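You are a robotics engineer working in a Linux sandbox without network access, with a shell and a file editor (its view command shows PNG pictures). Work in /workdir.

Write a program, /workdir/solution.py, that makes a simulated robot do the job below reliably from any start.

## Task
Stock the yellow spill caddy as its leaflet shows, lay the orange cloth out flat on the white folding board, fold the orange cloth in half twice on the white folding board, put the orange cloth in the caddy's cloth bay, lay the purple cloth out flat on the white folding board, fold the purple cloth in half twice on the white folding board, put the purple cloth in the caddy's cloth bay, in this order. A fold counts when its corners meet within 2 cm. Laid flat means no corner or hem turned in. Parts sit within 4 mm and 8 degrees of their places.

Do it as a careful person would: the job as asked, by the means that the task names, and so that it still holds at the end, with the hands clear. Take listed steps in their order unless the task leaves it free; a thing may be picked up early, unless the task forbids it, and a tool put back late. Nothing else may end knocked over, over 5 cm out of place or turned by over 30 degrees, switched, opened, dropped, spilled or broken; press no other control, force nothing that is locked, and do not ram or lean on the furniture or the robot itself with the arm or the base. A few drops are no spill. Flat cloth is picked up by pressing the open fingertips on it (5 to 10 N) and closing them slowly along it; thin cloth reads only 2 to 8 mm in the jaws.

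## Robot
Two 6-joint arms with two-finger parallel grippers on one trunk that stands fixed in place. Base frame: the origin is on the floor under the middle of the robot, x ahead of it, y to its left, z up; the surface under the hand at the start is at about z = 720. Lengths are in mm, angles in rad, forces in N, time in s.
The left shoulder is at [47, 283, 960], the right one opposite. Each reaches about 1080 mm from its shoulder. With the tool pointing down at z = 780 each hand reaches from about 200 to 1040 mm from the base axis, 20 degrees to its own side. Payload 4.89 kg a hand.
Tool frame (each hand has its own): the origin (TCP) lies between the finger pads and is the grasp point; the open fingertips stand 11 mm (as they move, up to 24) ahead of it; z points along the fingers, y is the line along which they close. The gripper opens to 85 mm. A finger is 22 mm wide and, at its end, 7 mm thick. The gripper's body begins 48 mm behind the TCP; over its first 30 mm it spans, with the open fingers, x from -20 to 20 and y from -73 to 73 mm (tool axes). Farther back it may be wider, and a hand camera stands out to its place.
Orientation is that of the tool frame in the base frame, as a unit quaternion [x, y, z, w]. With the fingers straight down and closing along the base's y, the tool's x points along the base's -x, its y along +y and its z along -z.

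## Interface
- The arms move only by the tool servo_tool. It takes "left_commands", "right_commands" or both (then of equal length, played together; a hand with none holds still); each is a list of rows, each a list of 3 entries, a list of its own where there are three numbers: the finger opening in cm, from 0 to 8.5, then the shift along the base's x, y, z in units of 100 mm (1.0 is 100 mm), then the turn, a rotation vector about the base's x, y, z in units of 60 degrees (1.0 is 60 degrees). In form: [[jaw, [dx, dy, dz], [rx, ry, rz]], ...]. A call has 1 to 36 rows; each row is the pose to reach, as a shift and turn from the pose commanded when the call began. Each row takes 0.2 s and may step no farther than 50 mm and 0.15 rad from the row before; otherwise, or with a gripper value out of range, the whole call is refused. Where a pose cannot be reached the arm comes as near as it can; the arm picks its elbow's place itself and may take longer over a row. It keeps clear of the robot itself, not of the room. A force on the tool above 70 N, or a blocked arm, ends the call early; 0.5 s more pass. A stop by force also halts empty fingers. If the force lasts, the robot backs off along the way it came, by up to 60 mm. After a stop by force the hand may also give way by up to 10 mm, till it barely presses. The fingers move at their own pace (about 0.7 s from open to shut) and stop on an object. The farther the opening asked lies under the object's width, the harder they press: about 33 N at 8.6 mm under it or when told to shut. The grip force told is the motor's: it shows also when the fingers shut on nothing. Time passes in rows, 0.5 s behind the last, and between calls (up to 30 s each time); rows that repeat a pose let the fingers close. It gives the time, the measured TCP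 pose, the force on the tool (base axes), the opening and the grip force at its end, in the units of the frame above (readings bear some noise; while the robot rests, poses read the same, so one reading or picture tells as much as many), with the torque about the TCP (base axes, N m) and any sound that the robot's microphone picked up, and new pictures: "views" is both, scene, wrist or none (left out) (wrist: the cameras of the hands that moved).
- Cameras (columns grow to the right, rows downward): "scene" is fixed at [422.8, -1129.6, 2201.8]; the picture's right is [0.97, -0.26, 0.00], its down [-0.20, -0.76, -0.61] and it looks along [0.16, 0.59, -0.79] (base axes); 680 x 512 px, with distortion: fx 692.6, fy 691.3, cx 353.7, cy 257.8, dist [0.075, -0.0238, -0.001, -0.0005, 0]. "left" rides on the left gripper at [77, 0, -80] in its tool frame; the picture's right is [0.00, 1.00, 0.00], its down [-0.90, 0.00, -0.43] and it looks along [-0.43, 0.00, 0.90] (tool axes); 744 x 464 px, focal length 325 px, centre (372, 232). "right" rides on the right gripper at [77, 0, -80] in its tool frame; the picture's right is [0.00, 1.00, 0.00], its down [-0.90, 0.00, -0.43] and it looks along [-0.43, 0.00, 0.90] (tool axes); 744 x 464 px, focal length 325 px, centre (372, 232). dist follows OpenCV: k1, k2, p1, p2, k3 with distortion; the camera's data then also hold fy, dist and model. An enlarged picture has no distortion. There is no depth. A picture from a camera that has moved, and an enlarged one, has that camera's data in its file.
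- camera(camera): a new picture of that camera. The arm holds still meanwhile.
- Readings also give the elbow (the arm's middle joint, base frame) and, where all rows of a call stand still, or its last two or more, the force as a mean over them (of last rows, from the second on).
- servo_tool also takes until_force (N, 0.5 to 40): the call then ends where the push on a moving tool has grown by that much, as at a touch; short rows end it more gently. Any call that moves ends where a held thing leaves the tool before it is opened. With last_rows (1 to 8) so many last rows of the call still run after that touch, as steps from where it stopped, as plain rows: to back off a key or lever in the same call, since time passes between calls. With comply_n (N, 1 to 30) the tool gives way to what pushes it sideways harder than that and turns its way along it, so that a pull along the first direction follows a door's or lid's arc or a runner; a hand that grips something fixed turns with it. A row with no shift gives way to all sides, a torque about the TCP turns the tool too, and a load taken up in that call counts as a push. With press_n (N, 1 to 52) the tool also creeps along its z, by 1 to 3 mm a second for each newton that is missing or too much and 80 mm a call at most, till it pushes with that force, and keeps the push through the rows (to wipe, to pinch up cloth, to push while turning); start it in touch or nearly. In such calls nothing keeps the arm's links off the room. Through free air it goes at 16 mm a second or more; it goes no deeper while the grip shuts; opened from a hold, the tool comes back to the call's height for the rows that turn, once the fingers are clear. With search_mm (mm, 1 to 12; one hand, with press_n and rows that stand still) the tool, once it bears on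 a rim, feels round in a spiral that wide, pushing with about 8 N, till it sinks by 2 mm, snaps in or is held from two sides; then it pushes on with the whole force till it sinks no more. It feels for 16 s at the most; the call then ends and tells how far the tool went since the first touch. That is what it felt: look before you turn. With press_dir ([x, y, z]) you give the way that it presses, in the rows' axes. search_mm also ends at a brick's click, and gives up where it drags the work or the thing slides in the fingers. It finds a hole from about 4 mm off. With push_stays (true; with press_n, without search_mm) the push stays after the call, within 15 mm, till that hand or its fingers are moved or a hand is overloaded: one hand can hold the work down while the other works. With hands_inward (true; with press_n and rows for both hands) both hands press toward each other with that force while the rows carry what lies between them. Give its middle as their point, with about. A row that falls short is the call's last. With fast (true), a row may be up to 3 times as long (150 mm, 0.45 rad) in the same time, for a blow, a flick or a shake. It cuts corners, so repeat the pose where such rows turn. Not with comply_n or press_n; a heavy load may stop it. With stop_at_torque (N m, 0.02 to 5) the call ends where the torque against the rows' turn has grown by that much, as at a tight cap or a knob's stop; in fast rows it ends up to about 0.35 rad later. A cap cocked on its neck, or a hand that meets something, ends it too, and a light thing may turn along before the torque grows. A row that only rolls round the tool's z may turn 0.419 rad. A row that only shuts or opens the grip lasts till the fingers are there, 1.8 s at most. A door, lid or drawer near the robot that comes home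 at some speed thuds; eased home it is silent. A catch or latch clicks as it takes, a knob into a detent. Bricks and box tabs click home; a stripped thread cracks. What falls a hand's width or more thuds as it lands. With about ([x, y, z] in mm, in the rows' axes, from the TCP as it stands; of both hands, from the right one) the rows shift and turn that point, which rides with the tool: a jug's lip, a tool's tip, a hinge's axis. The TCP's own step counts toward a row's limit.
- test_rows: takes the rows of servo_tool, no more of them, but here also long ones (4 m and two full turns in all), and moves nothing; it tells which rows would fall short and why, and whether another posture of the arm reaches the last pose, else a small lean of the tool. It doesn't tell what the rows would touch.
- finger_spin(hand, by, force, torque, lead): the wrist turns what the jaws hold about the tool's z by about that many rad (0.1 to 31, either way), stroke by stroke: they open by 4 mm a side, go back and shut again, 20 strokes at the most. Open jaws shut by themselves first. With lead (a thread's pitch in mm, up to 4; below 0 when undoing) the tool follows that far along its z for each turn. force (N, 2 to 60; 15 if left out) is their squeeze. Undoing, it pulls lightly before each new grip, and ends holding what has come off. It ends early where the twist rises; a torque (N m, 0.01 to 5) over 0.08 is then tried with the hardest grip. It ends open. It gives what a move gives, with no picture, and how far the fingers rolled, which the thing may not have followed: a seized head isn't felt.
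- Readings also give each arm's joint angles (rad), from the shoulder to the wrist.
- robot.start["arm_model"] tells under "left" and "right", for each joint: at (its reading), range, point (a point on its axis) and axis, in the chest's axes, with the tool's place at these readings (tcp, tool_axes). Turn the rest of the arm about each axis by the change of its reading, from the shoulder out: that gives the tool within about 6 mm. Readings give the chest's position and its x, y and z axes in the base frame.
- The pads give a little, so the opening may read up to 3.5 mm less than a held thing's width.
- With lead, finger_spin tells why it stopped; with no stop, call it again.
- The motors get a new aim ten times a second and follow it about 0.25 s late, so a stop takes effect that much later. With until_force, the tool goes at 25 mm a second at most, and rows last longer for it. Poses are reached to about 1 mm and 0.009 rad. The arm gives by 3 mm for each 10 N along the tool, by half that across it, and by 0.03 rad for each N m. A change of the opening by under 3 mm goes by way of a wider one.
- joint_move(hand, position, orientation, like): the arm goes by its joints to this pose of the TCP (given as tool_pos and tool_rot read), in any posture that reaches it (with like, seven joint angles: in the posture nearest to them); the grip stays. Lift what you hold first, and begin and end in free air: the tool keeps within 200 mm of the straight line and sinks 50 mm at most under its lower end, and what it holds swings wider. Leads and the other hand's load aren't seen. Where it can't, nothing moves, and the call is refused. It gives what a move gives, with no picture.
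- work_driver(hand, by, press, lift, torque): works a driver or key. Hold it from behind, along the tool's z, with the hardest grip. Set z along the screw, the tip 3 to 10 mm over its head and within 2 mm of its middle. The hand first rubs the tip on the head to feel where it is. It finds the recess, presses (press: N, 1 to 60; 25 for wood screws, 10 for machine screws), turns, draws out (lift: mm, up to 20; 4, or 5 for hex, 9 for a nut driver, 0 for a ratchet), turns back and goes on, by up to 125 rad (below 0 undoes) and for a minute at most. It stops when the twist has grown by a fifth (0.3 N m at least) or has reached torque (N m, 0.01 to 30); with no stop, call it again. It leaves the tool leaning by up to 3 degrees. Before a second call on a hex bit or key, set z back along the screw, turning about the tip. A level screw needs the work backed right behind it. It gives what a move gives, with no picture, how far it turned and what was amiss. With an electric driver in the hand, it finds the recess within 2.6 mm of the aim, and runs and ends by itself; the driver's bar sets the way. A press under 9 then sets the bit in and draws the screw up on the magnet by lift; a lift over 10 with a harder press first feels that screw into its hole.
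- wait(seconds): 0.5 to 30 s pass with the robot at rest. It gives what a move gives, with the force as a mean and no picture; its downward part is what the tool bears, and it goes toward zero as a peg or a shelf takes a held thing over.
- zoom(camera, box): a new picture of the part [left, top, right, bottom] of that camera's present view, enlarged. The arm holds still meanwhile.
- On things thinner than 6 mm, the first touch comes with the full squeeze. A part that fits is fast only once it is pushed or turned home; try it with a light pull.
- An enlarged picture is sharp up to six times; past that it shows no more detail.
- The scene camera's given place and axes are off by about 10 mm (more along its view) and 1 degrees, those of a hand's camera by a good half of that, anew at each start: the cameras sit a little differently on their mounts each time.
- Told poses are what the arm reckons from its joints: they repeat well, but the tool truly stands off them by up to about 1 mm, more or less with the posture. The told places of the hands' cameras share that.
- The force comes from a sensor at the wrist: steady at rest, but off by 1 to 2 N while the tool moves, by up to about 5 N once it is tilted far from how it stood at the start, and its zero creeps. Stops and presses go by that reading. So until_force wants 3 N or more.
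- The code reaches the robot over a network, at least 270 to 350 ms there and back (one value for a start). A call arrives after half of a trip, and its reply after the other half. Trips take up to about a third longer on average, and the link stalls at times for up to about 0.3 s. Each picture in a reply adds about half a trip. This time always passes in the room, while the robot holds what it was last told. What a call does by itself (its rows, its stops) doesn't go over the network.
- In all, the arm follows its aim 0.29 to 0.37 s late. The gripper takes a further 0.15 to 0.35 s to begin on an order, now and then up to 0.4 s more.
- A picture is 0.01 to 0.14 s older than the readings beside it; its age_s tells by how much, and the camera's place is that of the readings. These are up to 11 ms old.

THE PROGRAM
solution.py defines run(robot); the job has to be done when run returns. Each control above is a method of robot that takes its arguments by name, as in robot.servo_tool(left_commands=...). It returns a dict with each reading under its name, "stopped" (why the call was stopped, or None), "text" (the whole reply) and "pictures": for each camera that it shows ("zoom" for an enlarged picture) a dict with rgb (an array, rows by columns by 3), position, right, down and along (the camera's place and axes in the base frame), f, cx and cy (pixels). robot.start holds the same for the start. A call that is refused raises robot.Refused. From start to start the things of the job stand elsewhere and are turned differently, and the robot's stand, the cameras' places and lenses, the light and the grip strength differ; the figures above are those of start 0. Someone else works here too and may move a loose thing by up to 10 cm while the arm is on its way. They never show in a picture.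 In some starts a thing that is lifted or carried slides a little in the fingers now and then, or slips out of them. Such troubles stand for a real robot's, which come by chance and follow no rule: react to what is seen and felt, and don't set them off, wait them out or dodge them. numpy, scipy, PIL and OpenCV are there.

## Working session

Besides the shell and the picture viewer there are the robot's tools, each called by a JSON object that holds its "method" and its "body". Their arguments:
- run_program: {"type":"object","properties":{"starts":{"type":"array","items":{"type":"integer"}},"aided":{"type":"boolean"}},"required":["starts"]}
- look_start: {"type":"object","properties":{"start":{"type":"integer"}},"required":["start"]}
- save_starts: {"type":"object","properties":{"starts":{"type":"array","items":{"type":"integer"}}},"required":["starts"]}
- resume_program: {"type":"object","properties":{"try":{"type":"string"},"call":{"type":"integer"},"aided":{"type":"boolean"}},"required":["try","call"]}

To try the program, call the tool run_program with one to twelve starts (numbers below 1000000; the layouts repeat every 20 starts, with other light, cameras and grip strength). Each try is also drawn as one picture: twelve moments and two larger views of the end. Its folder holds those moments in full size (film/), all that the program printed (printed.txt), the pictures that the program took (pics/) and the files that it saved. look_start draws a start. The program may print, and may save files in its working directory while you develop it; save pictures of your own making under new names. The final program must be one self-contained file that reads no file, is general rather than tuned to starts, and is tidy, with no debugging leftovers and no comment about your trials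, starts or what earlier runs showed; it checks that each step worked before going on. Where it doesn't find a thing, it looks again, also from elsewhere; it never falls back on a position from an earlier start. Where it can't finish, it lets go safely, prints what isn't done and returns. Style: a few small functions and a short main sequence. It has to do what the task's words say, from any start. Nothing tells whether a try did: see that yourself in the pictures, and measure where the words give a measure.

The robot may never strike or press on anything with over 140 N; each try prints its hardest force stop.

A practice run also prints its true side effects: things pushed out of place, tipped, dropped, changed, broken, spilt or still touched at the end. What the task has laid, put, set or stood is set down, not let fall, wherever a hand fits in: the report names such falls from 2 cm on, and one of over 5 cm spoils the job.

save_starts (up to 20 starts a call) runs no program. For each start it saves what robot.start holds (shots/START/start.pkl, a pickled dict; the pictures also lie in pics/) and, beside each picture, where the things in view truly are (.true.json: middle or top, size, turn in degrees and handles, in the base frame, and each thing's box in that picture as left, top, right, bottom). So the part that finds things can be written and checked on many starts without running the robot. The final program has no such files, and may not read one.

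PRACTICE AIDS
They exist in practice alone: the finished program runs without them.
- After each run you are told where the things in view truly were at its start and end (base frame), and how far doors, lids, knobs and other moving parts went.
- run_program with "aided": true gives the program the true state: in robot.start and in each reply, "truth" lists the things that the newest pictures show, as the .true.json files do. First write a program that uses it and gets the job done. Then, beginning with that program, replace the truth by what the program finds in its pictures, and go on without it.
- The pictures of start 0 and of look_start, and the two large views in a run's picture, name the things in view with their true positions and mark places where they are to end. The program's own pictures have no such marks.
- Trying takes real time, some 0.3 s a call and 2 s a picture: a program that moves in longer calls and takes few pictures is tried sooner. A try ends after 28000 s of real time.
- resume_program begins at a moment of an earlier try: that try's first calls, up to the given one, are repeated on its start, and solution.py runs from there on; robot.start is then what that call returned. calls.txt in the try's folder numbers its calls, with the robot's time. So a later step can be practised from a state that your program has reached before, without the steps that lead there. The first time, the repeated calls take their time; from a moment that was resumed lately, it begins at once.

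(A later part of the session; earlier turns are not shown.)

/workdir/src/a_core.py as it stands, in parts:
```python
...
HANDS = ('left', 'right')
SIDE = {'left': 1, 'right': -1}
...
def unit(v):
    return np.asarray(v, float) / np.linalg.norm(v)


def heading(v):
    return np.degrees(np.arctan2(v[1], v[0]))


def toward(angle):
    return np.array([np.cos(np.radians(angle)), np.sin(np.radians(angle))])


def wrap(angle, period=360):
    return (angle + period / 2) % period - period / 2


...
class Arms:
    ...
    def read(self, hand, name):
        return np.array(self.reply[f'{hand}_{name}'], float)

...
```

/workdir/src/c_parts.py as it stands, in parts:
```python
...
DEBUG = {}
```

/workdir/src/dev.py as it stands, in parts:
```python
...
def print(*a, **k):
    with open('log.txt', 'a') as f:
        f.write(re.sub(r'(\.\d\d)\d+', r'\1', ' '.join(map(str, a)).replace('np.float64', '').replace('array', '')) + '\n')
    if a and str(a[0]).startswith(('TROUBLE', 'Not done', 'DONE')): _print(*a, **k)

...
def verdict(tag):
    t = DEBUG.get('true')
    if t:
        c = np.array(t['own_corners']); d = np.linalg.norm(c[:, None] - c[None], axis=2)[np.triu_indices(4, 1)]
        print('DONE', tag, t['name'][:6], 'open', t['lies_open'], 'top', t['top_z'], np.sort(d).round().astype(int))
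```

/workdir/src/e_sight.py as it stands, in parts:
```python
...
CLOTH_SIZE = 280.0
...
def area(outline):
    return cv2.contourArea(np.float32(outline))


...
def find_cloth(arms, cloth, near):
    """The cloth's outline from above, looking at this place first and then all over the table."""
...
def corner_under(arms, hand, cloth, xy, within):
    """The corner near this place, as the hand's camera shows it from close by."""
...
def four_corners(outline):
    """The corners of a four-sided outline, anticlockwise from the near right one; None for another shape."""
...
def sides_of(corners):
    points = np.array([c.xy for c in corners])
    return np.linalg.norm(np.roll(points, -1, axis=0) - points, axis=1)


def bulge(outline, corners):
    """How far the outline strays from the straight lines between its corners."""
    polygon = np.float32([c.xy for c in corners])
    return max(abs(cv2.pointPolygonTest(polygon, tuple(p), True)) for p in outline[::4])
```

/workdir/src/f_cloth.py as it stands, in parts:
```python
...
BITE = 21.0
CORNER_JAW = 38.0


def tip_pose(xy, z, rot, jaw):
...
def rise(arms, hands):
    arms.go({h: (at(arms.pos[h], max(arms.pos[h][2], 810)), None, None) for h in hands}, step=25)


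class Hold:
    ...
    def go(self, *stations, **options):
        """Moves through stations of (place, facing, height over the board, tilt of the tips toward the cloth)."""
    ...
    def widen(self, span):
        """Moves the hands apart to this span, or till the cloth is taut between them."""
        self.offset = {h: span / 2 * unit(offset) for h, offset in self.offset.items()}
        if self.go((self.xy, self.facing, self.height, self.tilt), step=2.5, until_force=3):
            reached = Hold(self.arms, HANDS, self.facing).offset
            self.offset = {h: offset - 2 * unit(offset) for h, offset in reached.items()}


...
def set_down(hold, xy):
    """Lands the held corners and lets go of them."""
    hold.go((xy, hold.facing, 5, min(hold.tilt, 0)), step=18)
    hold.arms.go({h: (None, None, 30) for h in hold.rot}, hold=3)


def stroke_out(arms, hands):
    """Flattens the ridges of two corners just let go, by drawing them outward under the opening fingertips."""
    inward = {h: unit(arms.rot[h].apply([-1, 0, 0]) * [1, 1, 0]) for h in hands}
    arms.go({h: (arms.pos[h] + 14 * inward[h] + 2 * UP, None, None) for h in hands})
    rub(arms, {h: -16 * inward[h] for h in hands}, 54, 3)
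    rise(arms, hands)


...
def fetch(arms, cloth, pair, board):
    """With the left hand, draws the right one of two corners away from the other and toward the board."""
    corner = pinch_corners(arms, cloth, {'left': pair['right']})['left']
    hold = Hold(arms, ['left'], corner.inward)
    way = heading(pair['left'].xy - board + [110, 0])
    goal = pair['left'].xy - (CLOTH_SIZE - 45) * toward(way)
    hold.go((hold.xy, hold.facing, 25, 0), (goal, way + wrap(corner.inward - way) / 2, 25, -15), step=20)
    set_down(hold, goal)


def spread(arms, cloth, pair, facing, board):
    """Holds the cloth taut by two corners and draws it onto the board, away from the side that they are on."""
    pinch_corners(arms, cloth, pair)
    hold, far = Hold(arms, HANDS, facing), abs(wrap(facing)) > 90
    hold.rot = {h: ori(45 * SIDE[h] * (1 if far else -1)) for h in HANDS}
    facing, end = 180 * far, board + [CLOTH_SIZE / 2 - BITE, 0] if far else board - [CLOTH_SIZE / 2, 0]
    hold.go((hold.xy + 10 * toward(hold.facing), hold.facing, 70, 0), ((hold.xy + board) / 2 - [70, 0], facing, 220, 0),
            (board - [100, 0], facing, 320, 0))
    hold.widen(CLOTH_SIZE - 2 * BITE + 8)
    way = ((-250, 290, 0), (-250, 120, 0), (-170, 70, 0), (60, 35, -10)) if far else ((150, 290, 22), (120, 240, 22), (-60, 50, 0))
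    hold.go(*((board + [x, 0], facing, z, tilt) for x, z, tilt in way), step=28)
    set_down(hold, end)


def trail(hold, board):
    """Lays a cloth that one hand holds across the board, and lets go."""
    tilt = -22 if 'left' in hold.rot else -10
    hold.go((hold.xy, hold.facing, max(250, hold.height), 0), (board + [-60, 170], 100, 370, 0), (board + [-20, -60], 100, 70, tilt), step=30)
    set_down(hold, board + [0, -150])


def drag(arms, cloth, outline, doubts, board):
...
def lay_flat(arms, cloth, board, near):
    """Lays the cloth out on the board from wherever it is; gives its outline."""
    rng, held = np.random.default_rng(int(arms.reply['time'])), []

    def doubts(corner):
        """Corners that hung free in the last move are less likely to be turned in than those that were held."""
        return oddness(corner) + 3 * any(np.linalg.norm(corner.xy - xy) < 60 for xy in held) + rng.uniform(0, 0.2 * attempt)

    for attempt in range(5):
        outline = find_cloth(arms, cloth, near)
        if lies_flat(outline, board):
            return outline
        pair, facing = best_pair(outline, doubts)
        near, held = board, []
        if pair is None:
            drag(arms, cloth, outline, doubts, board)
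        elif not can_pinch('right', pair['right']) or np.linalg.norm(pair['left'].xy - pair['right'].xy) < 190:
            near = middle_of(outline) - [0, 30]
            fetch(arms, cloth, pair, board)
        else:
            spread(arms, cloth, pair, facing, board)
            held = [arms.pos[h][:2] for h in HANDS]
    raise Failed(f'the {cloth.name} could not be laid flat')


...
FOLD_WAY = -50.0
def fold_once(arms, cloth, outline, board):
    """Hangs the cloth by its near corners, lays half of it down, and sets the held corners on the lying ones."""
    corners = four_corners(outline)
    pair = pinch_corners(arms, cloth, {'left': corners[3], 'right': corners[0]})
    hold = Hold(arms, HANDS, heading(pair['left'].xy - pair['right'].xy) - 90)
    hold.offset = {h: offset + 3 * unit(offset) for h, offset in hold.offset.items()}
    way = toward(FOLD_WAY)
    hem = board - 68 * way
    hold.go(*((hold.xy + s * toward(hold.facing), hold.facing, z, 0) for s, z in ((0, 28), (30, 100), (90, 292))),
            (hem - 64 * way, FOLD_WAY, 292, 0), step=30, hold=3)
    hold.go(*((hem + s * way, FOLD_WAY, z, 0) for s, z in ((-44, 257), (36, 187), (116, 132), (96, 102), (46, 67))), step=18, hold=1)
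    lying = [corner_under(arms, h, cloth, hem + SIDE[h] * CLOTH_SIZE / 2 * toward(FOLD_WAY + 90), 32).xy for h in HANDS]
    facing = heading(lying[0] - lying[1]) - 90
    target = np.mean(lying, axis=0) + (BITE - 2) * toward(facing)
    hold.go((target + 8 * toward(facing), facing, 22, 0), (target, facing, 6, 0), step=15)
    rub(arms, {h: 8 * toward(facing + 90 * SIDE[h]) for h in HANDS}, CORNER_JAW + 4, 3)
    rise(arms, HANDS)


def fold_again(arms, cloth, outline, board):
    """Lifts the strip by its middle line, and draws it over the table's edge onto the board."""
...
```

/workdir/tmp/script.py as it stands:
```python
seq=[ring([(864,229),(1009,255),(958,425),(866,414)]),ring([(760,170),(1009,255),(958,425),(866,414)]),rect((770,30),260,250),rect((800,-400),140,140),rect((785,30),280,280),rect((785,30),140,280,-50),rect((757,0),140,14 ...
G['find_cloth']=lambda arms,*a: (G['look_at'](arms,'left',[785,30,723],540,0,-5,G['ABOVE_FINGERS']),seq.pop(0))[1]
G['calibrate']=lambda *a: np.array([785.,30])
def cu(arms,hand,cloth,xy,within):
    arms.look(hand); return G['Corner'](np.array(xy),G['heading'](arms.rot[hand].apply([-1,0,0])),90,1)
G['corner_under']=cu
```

```bash
cd /workdir && cat src/dev.py build.sh res.sh lastlog.sh tmp/clothrun.py tmp/cal0.txt tmp/plans.py mont.py; cat lib1.py | head -250
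```

```text
import re


def show(A, tag=''):
    r = A.reply
    print(tag, 't=%.1f' % r['time'], *['%s %s F%s w%.1f g%.0f;' % (h[0], np.int32(np.round(r[h+'_tool_pos'])), np.int32(np.round(r[h+'_force'])), r[h+'_grip_width'], r[h+'_finger_force']) for h in HANDS if r[h+'_grip_width'] < 84], r['stopped'] or '')

np.set_printoptions(precision=1, suppress=True, linewidth=200)
_print = print
def print(*a, **k):
    with open('log.txt', 'a') as f:
        f.write(re.sub(r'(\.\d\d)\d+', r'\1', ' '.join(map(str, a)).replace('np.float64', '').replace('array', '')) + '\n')
    if a and str(a[0]).startswith(('TROUBLE', 'Not done', 'DONE')): _print(*a, **k)

_look = Arms.look
def _peek(self, hand, box=None):
    r = self.robot.camera(camera=hand) if box is None else self.robot.zoom(camera=hand, box=[int(b) for b in box])
    for t in r.get('truth', []):
        if t['name'] == DEBUG.get('cloth'):
            c = np.array(t['own_corners']); DEBUG['true'] = t
            d = np.linalg.norm(c[:, None] - c[None], axis=2)[np.triu_indices(4, 1)]
            if DEBUG.get('lastc') == c.tolist(): continue
            DEBUG['lastc'] = c.tolist()
            print('      true', c.astype(int).tolist(), 'open', t['lies_open'], 'top', t['top_z'], 'd', d.round().astype(int))
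    return View(r['pictures'][hand if box is None else 'zoom'], self.mount[hand], self.gain[hand])
Arms.look = _peek

def verdict(tag):
    t = DEBUG.get('true')
    if t:
        c = np.array(t['own_corners']); d = np.linalg.norm(c[:, None] - c[None], axis=2)[np.triu_indices(4, 1)]
        print('DONE', tag, t['name'][:6], 'open', t['lies_open'], 'top', t['top_z'], np.sort(d).round().astype(int))
#!/bin/bash
# build.sh: sources + dev helpers + the run() given on stdin
cd /workdir; cat src/[a-y]_*.py src/dev.py - > solution.py; python3 -m py_compile solution.py
#!/bin/bash
# res.sh calfile cloth_index < body
(echo; echo "def run(robot):"; echo "    arms = Arms(robot); board = np.array([785., 30]); cloth = CLOTHS[$2]; DEBUG['cloth'] = cloth.name"; cat tmp/$1; cat -) | ./build.sh
#!/bin/bash
d=$(ls -d /workdir/runs/* | tail -1); echo $d; cut -c1-190 $d/log.txt
python3 /workdir/mont.py ${1:-4} ${2:-420} $(ls $d/pics/*.png | grep -v 000_ | ${3:-cat})

def run(robot):
    arms = Arms(robot)
    k = int(abs(robot.start['left_tool_pos'][0]) * 10) % 2
    cloth = CLOTHS[k]; DEBUG['cloth'] = cloth.name; DEBUG['views'] = 1
    park(arms, *HANDS)
    for hand in HANDS:
        board = calibrate(arms, hand)
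    try:
        outline = lay_flat(arms, cloth, board, [800, 320]); verdict('flat')
        fold_once(arms, cloth, outline, board)
        outline = find_cloth(arms, cloth, board); verdict('once')
        fold_again(arms, cloth, outline, board)
        outline = find_cloth(arms, cloth, board); verdict('twice')
    except Failed as e:
        print('Not done', e)
    arms.mount['left'] = np.array([2.044, -3.601, -7.301, 0.178, -0.415, -0.419]); arms.gain['left'] = np.array([1.103, 1.229, 1.408])
    arms.mount['right'] = np.array([-1.105, 2.612, 16.958, -0.052, 0.579, -0.033]); arms.gain['right'] = np.array([1.321, 1.383, 1.505])
"""plans.py run...: the overviews of a run, redrawn from above"""
import sys; sys.path.insert(0,'/workdir/tmp')
from v1 import *
ims=[]; cols=int(sys.argv[1]); size=int(sys.argv[2])
for d in sys.argv[3:]:
    d='runs/'+d
    log=open(d+'/log.txt').read()
    L={h:calib(G,d,h) for h in HANDS} if 'nocal' not in log else None
    row=[]
    for f in sorted(glob.glob(d+'/pics/*.png')):
        pic=load(f); h='left' if 'left' in f else 'right'
        if '000_' in f or 'scene' in f or pic['position'][2]<1150 or abs(pic['right'][1])<0.999: continue
        v=L[h](f); c=v.point([372,135],725)[:2]
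        if np.abs(c-[785,30]).max()>330 and c[1]>0: continue
        best=min(CLOTHS,key=lambda k:(lambda o:1e9 if o is None else np.linalg.norm(middle_of(o)-c))(cloth_outline(v,k,c,250)))
        im=draw(v,best,c,230); cv2.putText(im,d[5:8]+'/'+d.split('start')[1]+' '+os.path.basename(f)[:3],(200,14),0,0.5,(255,255,0),1)
        row.append(cv2.resize(im,(size,size),interpolation=cv2.INTER_AREA))
    ims+=row
if os.path.exists('tmp/m.png'): os.remove('tmp/m.png')
save('m.png',grid(ims,cols))
import sys,cv2,numpy as np,os
def mont(files,out,cols=3,w=620):
    if os.path.exists(out): os.remove(out)
    ims=[]
    for f in files:
        im=cv2.imread(f); h=int(w*464/744)
        s=min(w/im.shape[1],h/im.shape[0]); im=cv2.resize(im,None,fx=s,fy=s,interpolation=cv2.INTER_AREA)
        c=np.zeros((h,w,3),np.uint8); c[:im.shape[0],:im.shape[1]]=im[:h,:w]
        cv2.putText(c,os.path.basename(f)[:-4],(3,14),0,0.5,(0,255,255),1); ims.append(c)
    while len(ims)%cols: ims.append(np.zeros_like(ims[0]))
    cv2.imwrite(out,np.vstack([np.hstack(ims[i:i+cols]) for i in range(0,len(ims),cols)]))
if __name__=='__main__':
    mont(sys.argv[3:],'/workdir/tmp/m.png',int(sys.argv[1]),int(sys.argv[2]))
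import numpy as np, cv2, time
from scipy.spatial.transform import Rotation as Rot
DOWN = Rot.from_quat([0, 1, 0, 0])
HANDS=('left','right')
def ori(yaw=0, tilt=0, tilt_dir=0):
    a = np.radians(tilt_dir)
    ax = np.array([np.sin(a), -np.cos(a), 0])
    return Rot.from_rotvec(ax*np.radians(tilt)) * Rot.from_euler('z', yaw, degrees=True) * DOWN
def tip_len(jaw): return float(np.interp(jaw,[0,10,25,40,60,72,85],[23.7,24,23.7,22.3,18.5,15.2,10.7]))
def ceil(x): return max(1,int(np.ceil(x-1e-9)))
class Arms:
    def __init__(s, robot):
        s.r = robot; s.note(robot.start)
        s.jaw = {h: min(85,robot.start[h+'_grip_width']) for h in HANDS}
        for h in HANDS:
            if robot.start[h+'_finger_force']>8: s.jaw[h]=0
    def note(s,r):
        s.last=r
        s.pos = {h: np.array(r[h+'_tool_pos']) for h in HANDS}
        s.rot = {h: Rot.from_quat(r[h+'_tool_rot']) for h in HANDS}
        if 'reach' in r['text'] or 'clear' in r['text']: print('  !',[l for l in r['text'].split('\n') if 'reach' in l or 'clear' in l])
        return r
    def play(s, paths, **kw):
        """paths: hand -> list of (p,R,jaw)"""
        n=len(next(iter(paths.values())))
        for a in range(0,n,36):
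            cmd={h+'_commands':[[j/10,((p-s.pos[h])/100).tolist(),((R*s.rot[h].inv()).as_rotvec()/np.radians(60)).tolist()] for p,R,j in P[a:a+36]] for h,P in paths.items()}
            r=s.note(s.r.servo_tool(**cmd,**kw))
            for h,P in paths.items(): s.jaw[h]=P[a:a+36][-1][2]
            if r['stopped']:
                if 'until_force' not in kw: print('  stopped',r['stopped'])
                break
        return r
    def go(s, step=45, turn=0.14, hold=0, **kw):
        """each hand: (p,R,jaw) or list of those (same count)"""
        goals = {h: kw.pop(h) for h in HANDS if h in kw}
        goals = {h: g if isinstance(g,list) else [g] for h,g in goals.items()}
        cur={h:(s.pos[h],s.rot[h],s.jaw[h]) for h in goals}; paths={h:[] for h in goals}
        for k in range(len(next(iter(goals.values())))):
            G={}; n=1
            for h in goals:
                p,R,j=goals[h][k]; p0,R0,j0=cur[h]
                G[h]=(p0 if p is None else np.array(p,float),R0 if R is None else R,j0 if j is None else j)
                n=max(n,ceil(np.linalg.norm(G[h][0]-p0)/step),ceil((G[h][1]*R0.inv()).magnitude()/turn))
            for h in goals:
                p,R,j=G[h]; p0,R0,j0=cur[h]; w=(R*R0.inv()).as_rotvec()
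                paths[h]+=[(p0+(p-p0)*i/n,Rot.from_rotvec(w*i/n)*R0,j) for i in range(1,n+1)]
            cur=G
        for h in goals: paths[h]+=[cur[h]]*hold
        return s.play(paths,**kw)
    def jaws(s, hands, to, rate=4, pre=0, post=0, **kw):
        n=max(ceil(abs(to-s.jaw[h])/rate) for h in hands)
        return s.play({h:[(s.pos[h],s.rot[h],s.jaw[h])]*pre+[(s.pos[h],s.rot[h],s.jaw[h]+(to-s.jaw[h])*min(i,n)/n) for i in range(1,n+1+post)] for h in hands},**kw)
    def show(s,tag=''):
        r=s.last
        print(tag,'t=%.1f'%r['time'],*['%s p=%s F=%s w=%.1f g=%.0f;'%(h[0],r[h+'_tool_pos'],r[h+'_force'],r[h+'_grip_width'],r[h+'_finger_force']) for h in HANDS], r['stopped'] or '')
    def cloth(s,name,cam='scene',box=None):
        r=s.r.camera(camera=cam) if box is None else s.r.zoom(camera=cam,box=box)
        for t in r.get('truth',[]):
            if t['name'].startswith(name):
                print('   ',{k:(np.array(v).astype(int).tolist() if isinstance(v,list) else v) for k,v in t.items() if k not in('box','name','corners')}); return t
def tcp(tip,R,jaw):
    return np.array(tip,float)-R.apply([0,0,tip_len(jaw)])
BASE={'left':np.array([60,420.]),'right':np.array([60,-420.])}
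def ang(v): return np.degrees(np.arctan2(v[1],v[0]))
def unit(v): v=np.array(v,float); return v/np.linalg.norm(v)
def dirv(a): return np.array([np.cos(np.radians(a)),np.sin(np.radians(a))])
def wrap(a,m=360): return (a+m/2)%m-m/2
def pinch(A, spots, jaw=34, force=7, z=724, rate=4, views=None):
    """spots: hand -> (xy, R)"""
    A.go(**{h:[(tcp([*g,800],R,jaw),R,jaw),(tcp([*g,z+3],R,jaw),R,jaw)] for h,(g,R) in spots.items()},step=35)
    A.jaws(list(spots),0,rate=rate,pre=6,post=3,press_n=force,**({'views':views} if views else {})); A.show('pinch')
def overview(A,name,h='left',p=(770,60,1000),other=None):
    A.go(**{h:(p,ori(0,-15),85)},**(other or {}))
    return A.cloth(name,h)
BOX=[230,90,480,310]
def low_tcp(tip,R,jaw):
    """TCP that puts the middle of the fingertips over tip[:2] and their lowest edge at tip[2]"""
    p=tcp(tip,R,jaw); M=R.as_matrix()
    return p+[0,0,abs(M[2,0])*9+abs(M[2,1])*(jaw/2+5)]
def pinch2(A, spots, jaw=24, force=7, z=724, n=3, views=None):
    A.go(**{h:[(low_tcp([*g,780],R,jaw),R,jaw),(low_tcp([*g,z+1],R,jaw),R,jaw)] for h,(g,R) in spots.items()},step=35)
    A.jaws(list(spots),jaw,pre=2,press_n=force,**({'views':views} if views else {})); A.show('press')
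    A.jaws(list(spots),0,rate=jaw/n+.01,post=1,press_n=force,**({'views':views} if views else {})); A.show('pinch')
def pinch3(A, spots, jaw=26, force=7, z=724, n=4, views=None):
    V={'views':views} if views else {}
    A.go(**{h:[(low_tcp([*g,780],R,jaw),R,jaw),(low_tcp([*g,z+1],R,jaw),R,jaw)] for h,(g,R) in spots.items()},step=35)
    A.jaws(list(spots),jaw,pre=2,press_n=force,**V); A.show('press')
    A.play({h:[(A.pos[h]+[0,0,0.05*(i%2)],A.rot[h],jaw*(1-min(i,n)/n)) for i in range(1,n+4)] for h in spots},**V); A.show('pinch')
def edge_grasp(A, spots, jaw=32, force=7, z=724, n=4, film=None):
    """spots: hand -> (xy of inner finger's face, outward dir, R)"""
    A.go(**{h:[(low_tcp([*(g+o*jaw/2),780],R,jaw),R,jaw),(low_tcp([*(g+o*jaw/2),z+1],R,jaw),R,jaw)] for h,(g,o,R) in spots.items()},step=35)
    A.jaws(list(spots),jaw,pre=2,press_n=force); A.show('press')
    if film:
        for i in range(1,n+1):
            A.play({h:[(A.pos[h]+[*(-o*jaw/2/n),0],A.rot[h],jaw*(1-i/n))]*2 for h,(g,o,R) in spots.items()}); A.show('pinch')
            A.r.zoom(camera=film,box=[272,240,472,400])
    else:
        A.play({h:[(A.pos[h]+[*(-o*jaw/2*min(i,n)/n),0],A.rot[h],jaw*(1-min(i,n)/n)) for i in range(1,n+3)] for h,(g,o,R) in spots.items()}); A.show('pinch')
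def pinch4(A, spots, jaw=40, force=7, z=724, n=3, views=None):
    V={'views':views} if views else {}
    A.go(**{h:[(low_tcp([*g,780],R,jaw),R,jaw),(low_tcp([*g,z+1],R,jaw),R,jaw)] for h,(g,R) in spots.items()},step=35)
    A.jaws(list(spots),jaw,pre=2,press_n=force); A.show('press')
    dz=tip_len(0)-tip_len(jaw)
    A.play({h:[(A.pos[h]+[0,0,tip_len(jaw*(1-i/n))-tip_len(jaw)],A.rot[h],jaw*(1-i/n)) for i in range(1,n+1)]+[(A.pos[h]+[0,0,dz],A.rot[h],0)]*2 for h in spots},**V); A.show('pinch')
    A.go(**{h:(A.pos[h]+[0,0,15],None,None) for h in spots}); A.show('up')
def pinch5(A, spots, jaw=40, force=7, z=724, n=3, views=None, again=True):
    V={'views':views} if views else {}
    A.go(**{h:[(low_tcp([*g,780],R,jaw),R,jaw),(low_tcp([*g,z+1],R,jaw),R,jaw)] for h,(g,R) in spots.items()},step=35)
    A.jaws(list(spots),jaw,pre=2,press_n=force); A.show('press')
    dz=tip_len(0)-tip_len(jaw)
    A.play({h:[(A.pos[h]+[0,0,tip_len(jaw*(1-i/n))-tip_len(jaw)],A.rot[h],jaw*(1-i/n)) for i in range(1,n+1)] for h in spots},**V); A.show('pinch')
    weak=[h for h in spots if A.last[h+'_finger_force']<25]
    if again and weak:
        A.play({h:[(A.pos[h],A.rot[h],A.last[h+'_grip_width']+2),(A.pos[h],A.rot[h],0)] for h in weak}); A.show('again')
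    A.go(**{h:(A.pos[h]+[0,0,15],None,None) for h in spots}); A.show('up')
def spread(t):
    c=np.array(t['own_corners']); D=np.linalg.norm(c[:,None]-c[None],axis=2); print('    pair dists',np.round(D[np.triu_indices(4,1)]))
def stretch(h,p,R):
    z=R.apply([0,0,1]); W=np.array(p)-242*z; v=W[:2]-BASE[h]; s=1 if h=='right' else -1
    a=np.arctan2(v[1],v[0])-s*np.arcsin(134/np.linalg.norm(v))
    r=np.array([np.cos(a),np.sin(a),0]); n=np.array([-r[1],r[0],0])
    a2=unit(np.cross(z,n)); a2*=np.sign(a2@r)
    w=W-100*a2
    return np.hypot((w[:2]-BASE[h])@r[:2],w[2]-960)
def lean(h,tips,yaw,direction,least=0):
    for t in range(least,50,2):
        R=ori(yaw,t,direction)
        if all(stretch(h,tcp(p,R,0),R)<805 for p in tips): return R,t
    raise Exception('no reach')
def pinch6(A, spots, jaw=30, force=7, z=724, n=3, views=None, drift=0):
    V={'views':views} if views else {}
    A.go(**{h:[(low_tcp([*g,780],R,jaw),R,jaw),(low_tcp([*g,z+1],R,jaw),R,jaw)] for h,(g,R) in spots.items()},step=35)
    A.jaws(list(spots),jaw,pre=2,press_n=force,**V); A.show('press')
    mid=np.mean([g for g,R in spots.values()],axis=0)
    D={h:unit(mid-g)*drift if drift else np.zeros(2) for h,(g,R) in spots.items()}
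    A.play({h:[(A.pos[h]+[*(D[h]*min(1,i/n)),tip_len(jaw*max(0,1-i/n))-tip_len(jaw)],A.rot[h],jaw*max(0,1-i/n)) for i in range(1,n+2)] for h in spots},**V); A.show('pinch')
    weak=[h for h in spots if A.last[h+'_finger_force']<25]
    if weak:
        A.play({h:[(A.pos[h],A.rot[h],A.last[h+'_grip_width']+2),(A.pos[h],A.rot[h],0)] for h in weak}); A.show('again')
    A.go(**{h:(A.pos[h]+[0,0,15],None,None) for h in spots}); A.show('up')
    assert all(A.last[h+'_grip_width']>0.5 for h in spots)
def taut(A,limit=0.9,most=12):
    for i in range(most):
        e=unit(A.pos['left']-A.pos['right'])
        f=(np.array(A.last['right_force'])-A.last['left_force'])@e/2
        print('   sep %.1f tension %.1f'%(np.linalg.norm(A.pos['left']-A.pos['right']),f))
        if f>limit: break
        A.go(left=(A.pos['left']+e*2.5,None,None),right=(A.pos['right']-e*2.5,None,None),hold=2)
    return np.linalg.norm(A.pos['left']-A.pos['right'])/2
def tq(A,h,tag):
    r=A.last; R=A.rot[h]; F=R.inv().apply(r[h+'_force']); T=R.inv().apply(r[h+'_torque'])
    print('   ',tag,'t=%.1f z=%.1f'%(r['time'],A.pos[h][2]),'Ft',F.round(1),'Tt',(T*1000).round(0),'w=%.1f g=%.0f'%(r[h+'_grip_width'],r[h+'_finger_force']),'tilt',np.degrees(R.apply([0,1,0])[2]).round(2))
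def pinch7(A, spots, jaw=36, force=7, z=724, n=5, views=None, drift=0, check=True):
    V={'views':views} if views else {}
    A.go(**{h:[(low_tcp([*g,780],R,jaw),R,jaw),(low_tcp([*g,z+3],R,jaw),R,jaw)] for h,(g,R) in spots.items()},step=35)
    A.jaws(list(spots),jaw,pre=3,press_n=force,**V); A.show('press')
    mid=np.mean([g for g,R in spots.values()],axis=0)
    D={h:unit(mid-g)*drift if drift else np.zeros(2) for h,(g,R) in spots.items()}
    A.play({h:[(A.pos[h]+[*(D[h]*min(1,i/n)),0],A.rot[h],jaw*max(0,1-i/n)) for i in range(1,n+2)] for h in spots},press_n=force,**V); A.show('pinch')
    A.go(**{h:(A.pos[h]+[0,0,15],None,None) for h in spots},hold=1); A.show('up')
    if check: assert all(A.last[h+'_grip_width']>0.5 for h in spots)
def test(A,**goals):
    """goals: hand -> list of (p,R)"""
    cmd={h+'_commands':[[4,((np.array(p)-A.pos[h])/100).tolist(),((R*A.rot[h].inv()).as_rotvec()/np.radians(60)).tolist()] for p,R in G] for h,G in goals.items()}
    return A.r.test_rows(**cmd)['text'].replace('\n',' ')[:200]
def corners(A,name='orange',cam='left',box=None):
    r=A.r.camera(camera=cam) if box is None else A.r.zoom(camera=cam,box=box)
    for t in r.get('truth',[]):
        if t['name'].startswith(name):
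            c=np.array(t['own_corners']); print('    corners',c.astype(int).tolist(),'open',t['lies_open'],'top',t['top_z']); return c
def grab(A, spots, jaw, force=7, z=726, n=5):
    """spots: hand -> (xy, R, drift xy)"""
    A.go(**{h:[(low_tcp([*g,780],R,jaw),R,jaw),(low_tcp([*g,z+3],R,jaw),R,jaw)] for h,(g,R,d) in spots.items()},step=35)
    A.jaws(list(spots),jaw,pre=3,press_n=force); A.show('press')
    A.play({h:[(A.pos[h]+[*(np.array(d)*min(1,i/n)),0],A.rot[h],jaw*max(0,1-i/n)+0.0) for i in range(1,n+2)] for h,(g,R,d) in spots.items()},press_n=force); A.show('pinch')
ZB=[272,200,472,360]
def fold(A, g, R, d, s0, s1, jaw=40, force=7, z=724, H=150, name='orange', views=None):
    V={'views':views} if views else {}
    grab(A,{h:(g[h],R[h],[0,0]) for h in g},jaw=jaw,force=force,z=z)
    corners(A,name,box=ZB)
    P={h:A.pos[h]-[0,0,2] for h in g}; d=np.array([*d,0.])
    def both(pts,**kw): return A.go(**{h:[(P[h]+d*s+[0,0,z],None,None) for s,z in pts] for h in g},**kw)
    both([(0,H),(s0,H)],step=28,hold=3,**V); A.show('hang'); corners(A,name,box=ZB)
    both([(s0+25,H-25),(s0+125,45),(s1-30,14),(s1,7)],step=20,**V); A.show('laid'); corners(A,name,box=ZB)
    A.go(**{h:[(None,None,30)]*3+[(A.pos[h]+d*25+[0,0,8],None,None),(A.pos[h]+d*35+[0,0,70],None,None)] for h in g},step=20)
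def grab(A, spots, jaw, force=7, z=726, n=7):
    """spots: hand -> (xy, R, drift xy)"""
    A.go(**{h:[(low_tcp([*g,780],R,jaw),R,jaw),(low_tcp([*g,z+3],R,jaw),R,jaw)] for h,(g,R,d) in spots.items()},step=35)
    A.jaws(list(spots),jaw,pre=3,press_n=force); A.show('press')
    A.play({h:[(A.pos[h]+[*(np.array(d)*min(1,i/n)),0]+R.apply([0.15*(i%2),0,0]),A.rot[h],jaw*max(0,1-i/n)+0.0) for i in range(1,n+4)] for h,(g,R,d) in spots.items()},press_n=force); A.show('pinch')
    A.go(**{h:(A.pos[h]+[0,0,5],None,0) for h in spots},hold=2); A.show('unload')
    weak=[h for h in spots if A.last[h+'_finger_force']<22]
    if weak:
        A.play({h:[(A.pos[h],A.rot[h],A.last[h+'_grip_width']+3.2),(A.pos[h],A.rot[h],0)] for h in weak}); A.show('again')
    assert all(A.last[h+'_grip_width']>0.5 for h in spots)
def fold(A, g, R, d, s0, s1, jaw=40, force=7, z=724, H=150, name='orange', views=None):
    V={'views':views} if views else {}
    grab(A,{h:(g[h],R[h],[0,0]) for h in g},jaw=jaw,force=force,z=z)
    corners(A,name,box=ZB)
    P={h:A.pos[h]-[0,0,4] for h in g}; d=np.array([*d,0.])
    def both(pts,**kw):
        r=A.go(**{h:[(P[h]+d*s+[0,0,z],None,None) for s,z in pts] for h in g},**kw); assert not r['stopped']
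    both([(0,20),(0,H),(s0,H)],step=28,hold=3,**V); A.show('hang'); corners(A,name,box=ZB)
    both([(s0+25,H-25),(s0+125,45),(s1-30,14),(s1,7)],step=20,**V); A.show('laid'); corners(A,name,box=ZB)
    A.go(**{h:[(None,None,30)]*3+[(A.pos[h]+d*25+[0,0,8],None,None),(A.pos[h]+d*35+[0,0,70],None,None)] for h in g},step=20)
SG={'left':1,'right':-1}
def rz(a): return Rot.from_euler('z',a,degrees=True)
def unpinch(A,hands,jaw=42,out=None,force=3,views=None):
    V={'views':views} if views else {}
    A.jaws(hands,0,pre=2,press_n=force); A.show('press')
    out=out or {h:np.zeros(2) for h in hands}
    A.play({h:[(A.pos[h]+[*(out[h]*min(1,i/6)),0]+A.rot[h].apply([0.15*(i%2),0,0]),A.rot[h],jaw*min(1,i/6)) for i in range(1,9)] for h in hands},press_n=force,**V); A.show('spread')
    A.go(**{h:(A.pos[h]+[0,0,60],None,None) for h in hands},step=25)
def foldB(A,C,head,edge_mid,lean=0,k=21,jaw=38,force=8,z=724,lying=None,name='orange',views=None):
    """C: hand->corner xy; head: heading for the lay; edge_mid: where the lying edge should land"""
    V={'views':views} if views else {}
    e=unit(C['left']-C['right']); n=np.array([e[1],-e[0]]); a0=ang(n)
    g={h:C[h]+k*n-SG[h]*k*e for h in HANDS}
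    R={h:ori(a0-SG[h]*45,lean,a0-SG[h]*45) for h in HANDS}
    A.go(**{h:([*(g[h]+SG[h]*30*e),860],R[h],jaw) for h in HANDS})
    grab(A,{h:(g[h],R[h],-SG[h]*e*jaw*0.35) for h in HANDS},jaw=jaw,force=force,z=z)
    corners(A,name,box=ZB)
    z0={h:A.pos[h][2]-2 for h in HANDS}
    A.go(**{h:(A.pos[h]+[0,0,25],None,None) for h in HANDS},hold=1)
    tips={h:A.pos[h]+A.rot[h].apply([0,0,24]) for h in HANDS}
    w=np.linalg.norm((tips['left']-tips['right'])[:2])/2+3
    m0=(tips['left']+tips['right'])[:2]/2
    def pose(h,m,a,zz):
        Rn=rz(a-a0)*R[h]; p=tcp([*(m+SG[h]*w*dirv(a+90)),0],Rn,0); p[2]=z0[h]+zz
        return (p,Rn,None)
    def both(pts,**kw):
        r=A.go(**{h:[pose(h,*p) for p in pts] for h in HANDS},**kw); assert not r['stopped'] and 'out of reach' not in r['text']
    N=dirv(head); M=np.array(edge_mid,float)
    both([(m0+30*n,a0,100),(m0+90*n,a0,290),(M-64*N,head,290)],step=30,hold=3); A.show('hang'); corners(A,name,box=ZB)
    both([(M+s*N,head,zz) for s,zz in [(-44,255),(36,185),(116,130),(96,100),(46,65)]],step=18,**V); A.show('half')
    c=corners(A,name,box=ZB)
    lo=c[np.argsort(c[:,2])[:2],:2]
    if lying=='left': a=head; mid=lo.mean(0)-dirv(a+90)*(w+k+7)
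    else:
        lo=lo[np.argsort(-lo@dirv(head+90))]; mid=lo.mean(0); a=ang(lo[0]-lo[1])-90
    T=mid+dirv(a)*(k-2)
    both([(T+dirv(a)*8,a,20),(T,a,4)],step=15,**V); A.show('laid'); corners(A,name,box=ZB)
    unpinch(A,HANDS,jaw=jaw+4,out={h:SG[h]*dirv(a+90)*8 for h in HANDS},views=views)
    return mid,a
def fold2(A,ga,gb,head,M,lean=15,jaw=56,force=10,z=727,H=160,name='orange',views=None,s0=-105,s1=110):
    """ga: left spot, gb: right spot; head: lay direction; M: board point"""
    V={'views':views} if views else {}
    g={'left':ga,'right':gb}; e=unit(ga-gb); a0=ang(e)-90
    R={h:ori(a0-SG[h]*90,lean,a0-SG[h]*90) for h in HANDS}
```

```bash
cd /workdir && cat runs/045_start0/log.txt | cut -c1-200; ls runs/045_start0 runs/045_start0/pics runs/045_start0/film; tail -22 runs/045_start0/calls.txt | cut -c1-150; nproc; ls runs | wc -l
```

```text
      true [[928, 171, 732], [653, 161, 726], [658, -116, 729], [930, -106, 724]] open 0.99 top 734.0 d [275 394 277 277 385 272]
   close look left [655.3 162.2] Corner(xy=([654.4, 158.6]), inward=(-47.29), angle=(86.56), blunt=(0.76))
   close look right [ 659.8 -114.6] Corner(xy=([ 660.3, -113.1]), inward=(47.65), angle=(91.95), blunt=(0.96))
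   press t=214.1 l [675 137 747] F[-1  0 13] w38.3 g1; r [680 -92 747] F[-2 -1 10] w38.9 g1; 
   rubbed t=217.1 l [676 125 748] F[0 2 8] w1.9 g30; r [681 -79 749] F[ 0 -2  7] w2.4 g33; 
   pinched t=218.7 l [674 124 750] F[0 0 0] w1.9 g31; r [680 -79 749] F[ 1 -1  1] w2.4 g33; 
   moved t=224.3 l [ 780  199 1039] F[-1 -1 -1] w1.9 g30; r [ 621   63 1039] F[1 0 0] w2.4 g33; 
   moved t=230.0 l [850 115 814] F[ 0 -1  0] w1.9 g30; r [691 -20 814] F[1 0 0] w2.4 g33; 
      true [[782, 186, 724], [849, 138, 805], [663, -10, 802], [633, -43, 728]] open 0.51 top 807.0 d [116 242 273 238 292  86]
   close look left [848.5 172.1] Corner(xy=([781.9, 186.1]), inward=(-81.49), angle=(70.29), blunt=(1.64))
runs/045_start0:
calls.txt
film
film.png
log.txt
pics
printed.txt
solution.py

runs/045_start0/film:
00_175s.png
01_184s.png
02_184s.png
03_196s.png
04_196s.png
05_206s.png
06_206s.png
07_217s.png
08_217s.png
09_230s.png
10_230s.png
11_231s.png

runs/045_start0/pics:
130_zoom.json
130_zoom.png
132_left.json
132_left.png
133_zoom.json
133_zoom.png
137_left.json
137_left.png
138_right.json
138_right.png
147_left.json
147_left.png
97 187.4 s servo_tool
98 189.1 s servo_tool
99 189.4 s camera
100 189.9 s camera
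101 195.8 s servo_tool
102 201.0 s servo_tool
103 201.3 s camera
104 202.0 s zoom
105 203.6 s servo_tool
106 204.0 s camera
107 204.7 s zoom
108 206.2 s servo_tool
109 209.6 s servo_tool
110 209.9 s camera
111 210.5 s camera
112 212.5 s servo_tool
113 214.1 s servo_tool
114 217.1 s servo_tool
115 218.7 s servo_tool
116 224.3 s servo_tool
117 230.0 s servo_tool
118 230.3 s camera
2
72
```

View /workdir/start0/pics/000_scene.png

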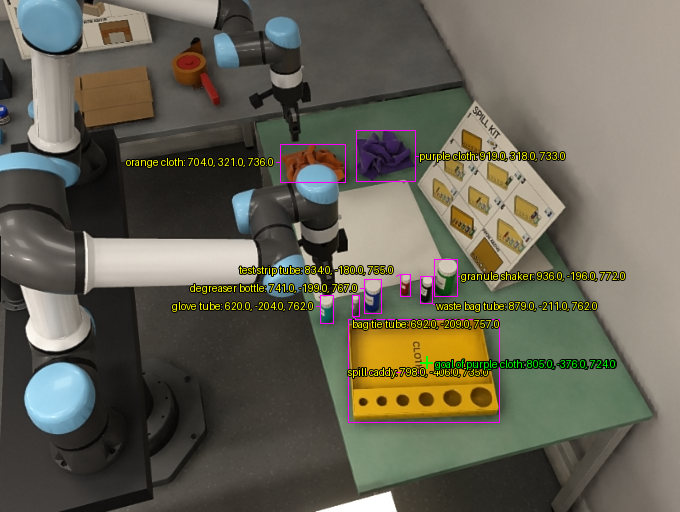

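```bash
cd /workdir && python3 - <<'EOF'
import re
p='src/f_cloth.py'; s=open(p).read()
s=s.replace("""(goal, way + wrap(corner.inward - way) / 2, 25, -15), step=20)
    set_down(hold, goal)
""","""(goal, way + wrap(corner.inward - way) / 2, 25, 0), step=20)
    set_down(hold, goal)
    rise(arms, ['left'])
""")
s=s.replace("""    hold.widen(CLOTH_SIZE - 2 * BITE + 8)
    way = ((-250, 290, 0), (-250, 120, 0), (-170, 70, 0), (60, 35, -10)) if far""","""    hold.widen(TAUT_SPAN)
    way = ((-250, 290, 0), (-250, 120, 0), (-170, 70, 0), (90, 20, 0)) if far""")
s=s.replace("""    set_down(hold, end)
""","""    set_down(hold, end)
    stroke_out(arms, HANDS)
""")
s=s.replace("board + [CLOTH_SIZE / 2 - BITE, 0] if far","board + [112, 0] if far")
s=s.replace("""    set_down(hold, board + [0, -150])
""","""    set_down(hold, board + [0, -150])
    rise(hold.arms, list(hold.rot))
""")
s=s.replace("CORNER_JAW = 38.0\n","CORNER_JAW = 38.0\nTAUT_SPAN = 220.0\n")
s=s.replace("step=2.5, until_force=3","step=1.5, until_force=3")
s=s.replace("for attempt in range(5):\n        outline = find_cloth(arms, cloth, near)","for attempt in range(9):\n        outline = find_cloth(arms, cloth, near)")
old=s[s.index("    hold.offset = {h: offset + 3 * unit(offset)"):s.index("    facing = heading(lying[0] - lying[1]) - 90")]
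new='''    hold.offset = {h: (TAUT_SPAN / 2 - 2) * unit(offset) for h, offset in hold.offset.items()}
    way = toward(FOLD_WAY)
    hem = board - 68 * way
    hold.go(*((hold.xy + s * toward(hold.facing), hold.facing, z, 0) for s, z in ((0, 28), (30, 100), (60, 300))),
            (hem - 140 * way, FOLD_WAY, 300, 0), step=30, hold=3)
    hold.go(*((hem + s * way, FOLD_WAY, z, 0) for s, z in ((-120, 257), (-40, 187), (40, 132), (116, 132), (96, 102), (46, 67))), step=18, hold=1)
    lying = [corner_under(arms, h, cloth, hem + SIDE[h] * CLOTH_SIZE / 2 * toward(FOLD_WAY + 90), 60).xy for h in HANDS]
'''
s=s.replace(old,new)
open(p,'w').write(s)
EOF
./res.sh cal0.txt 0 <<'EOF'
    DEBUG['views'] = 1
    outline = find_cloth(arms, cloth, board)
    fold_once(arms, cloth, outline, board)
    outline = find_cloth(arms, cloth, board); verdict('once')
    print('   ', [c.xy for c in four_corners(outline)], sides_of(four_corners(outline)), area(outline), bulge(outline, four_corners(outline)))
    fold_again(arms, cloth, outline, board)
    outline = find_cloth(arms, cloth, board); verdict('twice')
    print('   ', [c.xy for c in four_corners(outline)], sides_of(four_corners(outline)), area(outline), bulge(outline, four_corners(outline)))
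EOF
cat smoke.py | head -60
```

```text
"""Runs solution.py on a kinematic mock with a scripted cloth, to catch Python errors and bad rows."""
import os, sys, pickle, builtins, dis, types, numpy as np, cv2
from scipy.spatial.transform import Rotation as Rot
os.chdir('/workdir/tmp'); open('log.txt','w').close()
G={}; code=compile(open('/workdir/solution.py').read(),'solution.py','exec'); exec(code,G)
def names(c):
    for i in dis.get_instructions(c):
        if i.opname in('LOAD_GLOBAL',) and i.argval not in G and not hasattr(builtins,i.argval): print('UNDEFINED',i.argval,c.co_name)
    for k in c.co_consts:
        if isinstance(k,types.CodeType): names(k)
names(code)
class Mock:
    class Refused(Exception): pass
    def __init__(s):
        s.start=pickle.load(open('/workdir/shots/4/start.pkl','rb')); s.r={k:v for k,v in s.start.items() if k not in('pictures','truth')}; s.r['stopped']=None; s.r['text']=''; s.rows=0
    def servo_tool(s,**k):
        for h in('left','right'):
            C=k.get(h+'_commands')
            if not C: continue
            p0=np.array(s.r[h+'_tool_pos']); R0=Rot.from_quat(s.r[h+'_tool_rot']); p,R=p0,R0; assert len(C)<=36
            for j,d,w in C:
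                q,Q=p0+np.array(d)*100,Rot.from_rotvec(np.array(w)*np.pi/3)*R0
                assert np.linalg.norm(q-p)<=50 and (Q*R.inv()).magnitude()<=0.15 and 0<=j<=8.5,(h,q,p,(Q*R.inv()).magnitude(),j)
                st,roll=G['posture'](h,q,Q)
                if st>803 or abs(roll)>171: s.warn.add((h,sys._getframe(3).f_code.co_name,sys._getframe(4).f_code.co_name,'stretch' if st>803 else 'roll',tuple(np.int32(q//50*50).tolist())))
                p,R=q,Q
            s.r.update({h+'_tool_pos':p.tolist(),h+'_tool_rot':R.as_quat().tolist(),h+'_grip_width':max(2.4,j*10),h+'_finger_force':30*(j==0)})
        s.r['time']+=0.2*len(C or k['left_commands'])+0.9
        return dict(s.r)
    warn=set()
    def camera(s,camera,box=None):
        R=Rot.from_quat(s.r[camera+'_tool_rot']); pic=dict(s.start['pictures'][camera])
        pic.update(position=np.array(s.r[camera+'_tool_pos'])+R.apply([77,0,-80]),right=R.apply([0,1,0]),down=R.apply([-.903,0,-.43]),along=R.apply([-.43,0,.903]))
        return {'pictures':{camera:pic,'zoom':pic}}
    zoom=camera
def ring(P):
    P=np.array(P,float); return np.vstack([np.linspace(a,b,int(np.linalg.norm(b-a)),endpoint=False) for a,b in zip(P,np.roll(P,-1,0))])
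def rect(c,a,b,yaw=0):
    u,v=G['toward'](yaw),G['toward'](yaw+90); return ring([np.array(c)+i*a/2*u+j*b/2*v for i,j in((-1,-1),(1,-1),(1,1),(-1,1))])
exec(open('/workdir/tmp/script.py').read())
m=Mock(); G['run'](m); print('smoke ok',round(m.r['time']),sorted(m.warn))
```

{"method": "resume_program", "body": {"try": "runs/044_start0", "call": 104, "aided": true}}

```text
start 0: the program crashed; ended at 234 s after 18 calls; force stops 0; side effects: sk orange is still touched; picture: runs/046_start0/film.png
truly, at the start (base frame, mm): spill caddy middle [798.0, -406.0, 735.0], turned -102.0 degrees; granule shaker middle [936.0, -196.0, 772.0], turned -97.0 degrees; degreaser bottle middle [741.0, -199.0, 767.0], turned -84.0 degrees; glove tube middle [620.0, -204.0, 762.0], turned -105.0 degrees; waste bag tube middle [879.0, -211.0, 762.0], turned -90.0 degrees; test strip tube middle [834.0, -180.0, 755.0], turned -93.0 degrees; bag tie tube middle [692.0, -209.0, 757.0], turned -108.0 degrees; orange cloth middle [704.0, 321.0, 736.0], its own corners [[745.0, 402.0, 721.0], [621.0, 398.0, 721.0], [648.0, 230.0, 724.0], [787.0, 245.0, 747.0]], 34% lying open; white folding board top [785.0, 30.0, 723.0], turned -90.0 degrees; caddy's cloth bay top [805.0, -376.0, 724.0], turned -102.0 degrees; purple cloth middle [919.0, 318.0, 733.0], its own corners [[958.0, 425.0, 732.0], [866.0, 414.0, 721.0], [864.0, 229.0, 721.0], [1009.0, 255.0, 721.0]], 34% lying open
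truly, at the end (base frame, mm): spill caddy middle [798.0, -406.0, 735.0], turned -102.0 degrees; granule shaker middle [936.0, -196.0, 772.0], turned -97.0 degrees; degreaser bottle middle [741.0, -199.0, 767.0], turned -84.0 degrees; glove tube middle [620.0, -204.0, 762.0], turned -105.0 degrees; waste bag tube middle [879.0, -211.0, 762.0], turned -90.0 degrees; test strip tube middle [834.0, -180.0, 755.0], turned -93.0 degrees; bag tie tube middle [692.0, -209.0, 757.0], turned -108.0 degrees; orange cloth middle [768.0, 29.0, 747.0], its own corners [[779.0, 196.0, 725.0], [851.0, 141.0, 803.0], [660.0, -13.0, 805.0], [614.0, -27.0, 728.0]], 55% lying open; white folding board top [785.0, 30.0, 723.0], turned -90.0 degrees; caddy's cloth bay top [805.0, -376.0, 724.0], turned -102.0 degrees; purple cloth middle [919.0, 318.0, 733.0], its own corners [[958.0, 425.0, 732.0], [866.0, 414.0, 721.0], [864.0, 229.0, 721.0], [1009.0, 255.0, 721.0]], 34% lying open; spill kit leaflet middle [1116.0, -14.0, 853.0], turned -81.0 degrees
Traceback (most recent call last):
  File "solution.py", line 1227, in run
    fold_once(arms, cloth, outline, board)
    ~~~~~~~~~^^^^^^^^^^^^^^^^^^^^^^^^^^^^^
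  File "solution.py", line 1164, in fold_once
    lying = [corner_under(arms, h, cloth, hem + SIDE[h] * CLOTH_SIZE / 2 * toward(FOLD_WAY + 90), 60).xy for h in HANDS]
             ~~~~~~~~~~~~^^^^^^^^^^^^^^^^^^^^^^^^^^^^^^^^^^^^^^^^^^^^^^^^^^^^^^^^^^^^^^^^^^^^^^^^^^^^
  File "solution.py", line 893, in corner_under
    raise Failed(f'a corner of the {cloth.name} is not where it should be')
<run_path>.Failed: a corner of the orange cloth is not where it should be
```

```bash
cd /workdir; ./lastlog.sh 4 420 "tail -16"
```

```text
/workdir/runs/046_start0
      true [[928, 171, 732], [653, 161, 726], [658, -116, 729], [930, -106, 724]] open 0.99 top 734.0 d [275 394 277 277 385 272]
   close look left [655.4 162.5] Corner(xy=([654.2, 158.5]), inward=(-46.97), angle=(86.37), blunt=(0.32))
   close look right [ 659.7 -114.3] Corner(xy=([ 660.4, -113.2]), inward=(47.78), angle=(92.05), blunt=(0.86))
   press t=214.1 l [675 137 747] F[ 0  0 11] w38.3 g1; r [681 -91 747] F[-2 -2 12] w38.9 g2; 
   rubbed t=217.1 l [675 125 748] F[0 2 9] w2.4 g31; r [680 -79 749] F[ 0 -2  9] w2.4 g33; 
   pinched t=218.7 l [674 124 749] F[0 0 0] w1.9 g31; r [680 -78 749] F[ 1 -1  1] w2.4 g32; 
   moved t=224.6 l [ 733  258 1048] F[-3 -4  0] w1.9 g31; r [ 570  120 1048] F[3 2 0] w2.4 g33; 
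      true [[713, 283, 772], [731, 282, 1038], [541, 130, 1038], [552, 93, 806]] open 0.18 top 1042.0 d [267 352 251 243 349 235]
      true [[719, 279, 771], [731, 282, 1038], [541, 130, 1038], [552, 79, 809]] open 0.17 top 1042.0 d [267 354 263 243 355 235]
   moved t=232.2 l [853 117 813] F[-4 -4  0] w1.9 g31; r [688 -23 815] F[5 3 0] w2.4 g34; 
      true [[779, 196, 725], [851, 141, 804], [660, -13, 805], [614, -27, 728]] open 0.55 top 809.0 d [120 253 277 245 300  91]
      true [[779, 196, 725], [851, 141, 803], [660, -13, 805], [614, -27, 728]] open 0.55 top 809.0 d [120 253 277 245 300  91]
   close look left [848.5 172.1] Corner(xy=([778.7, 195.4]), inward=(-85.58), angle=(73.95), blunt=(1.21))
```

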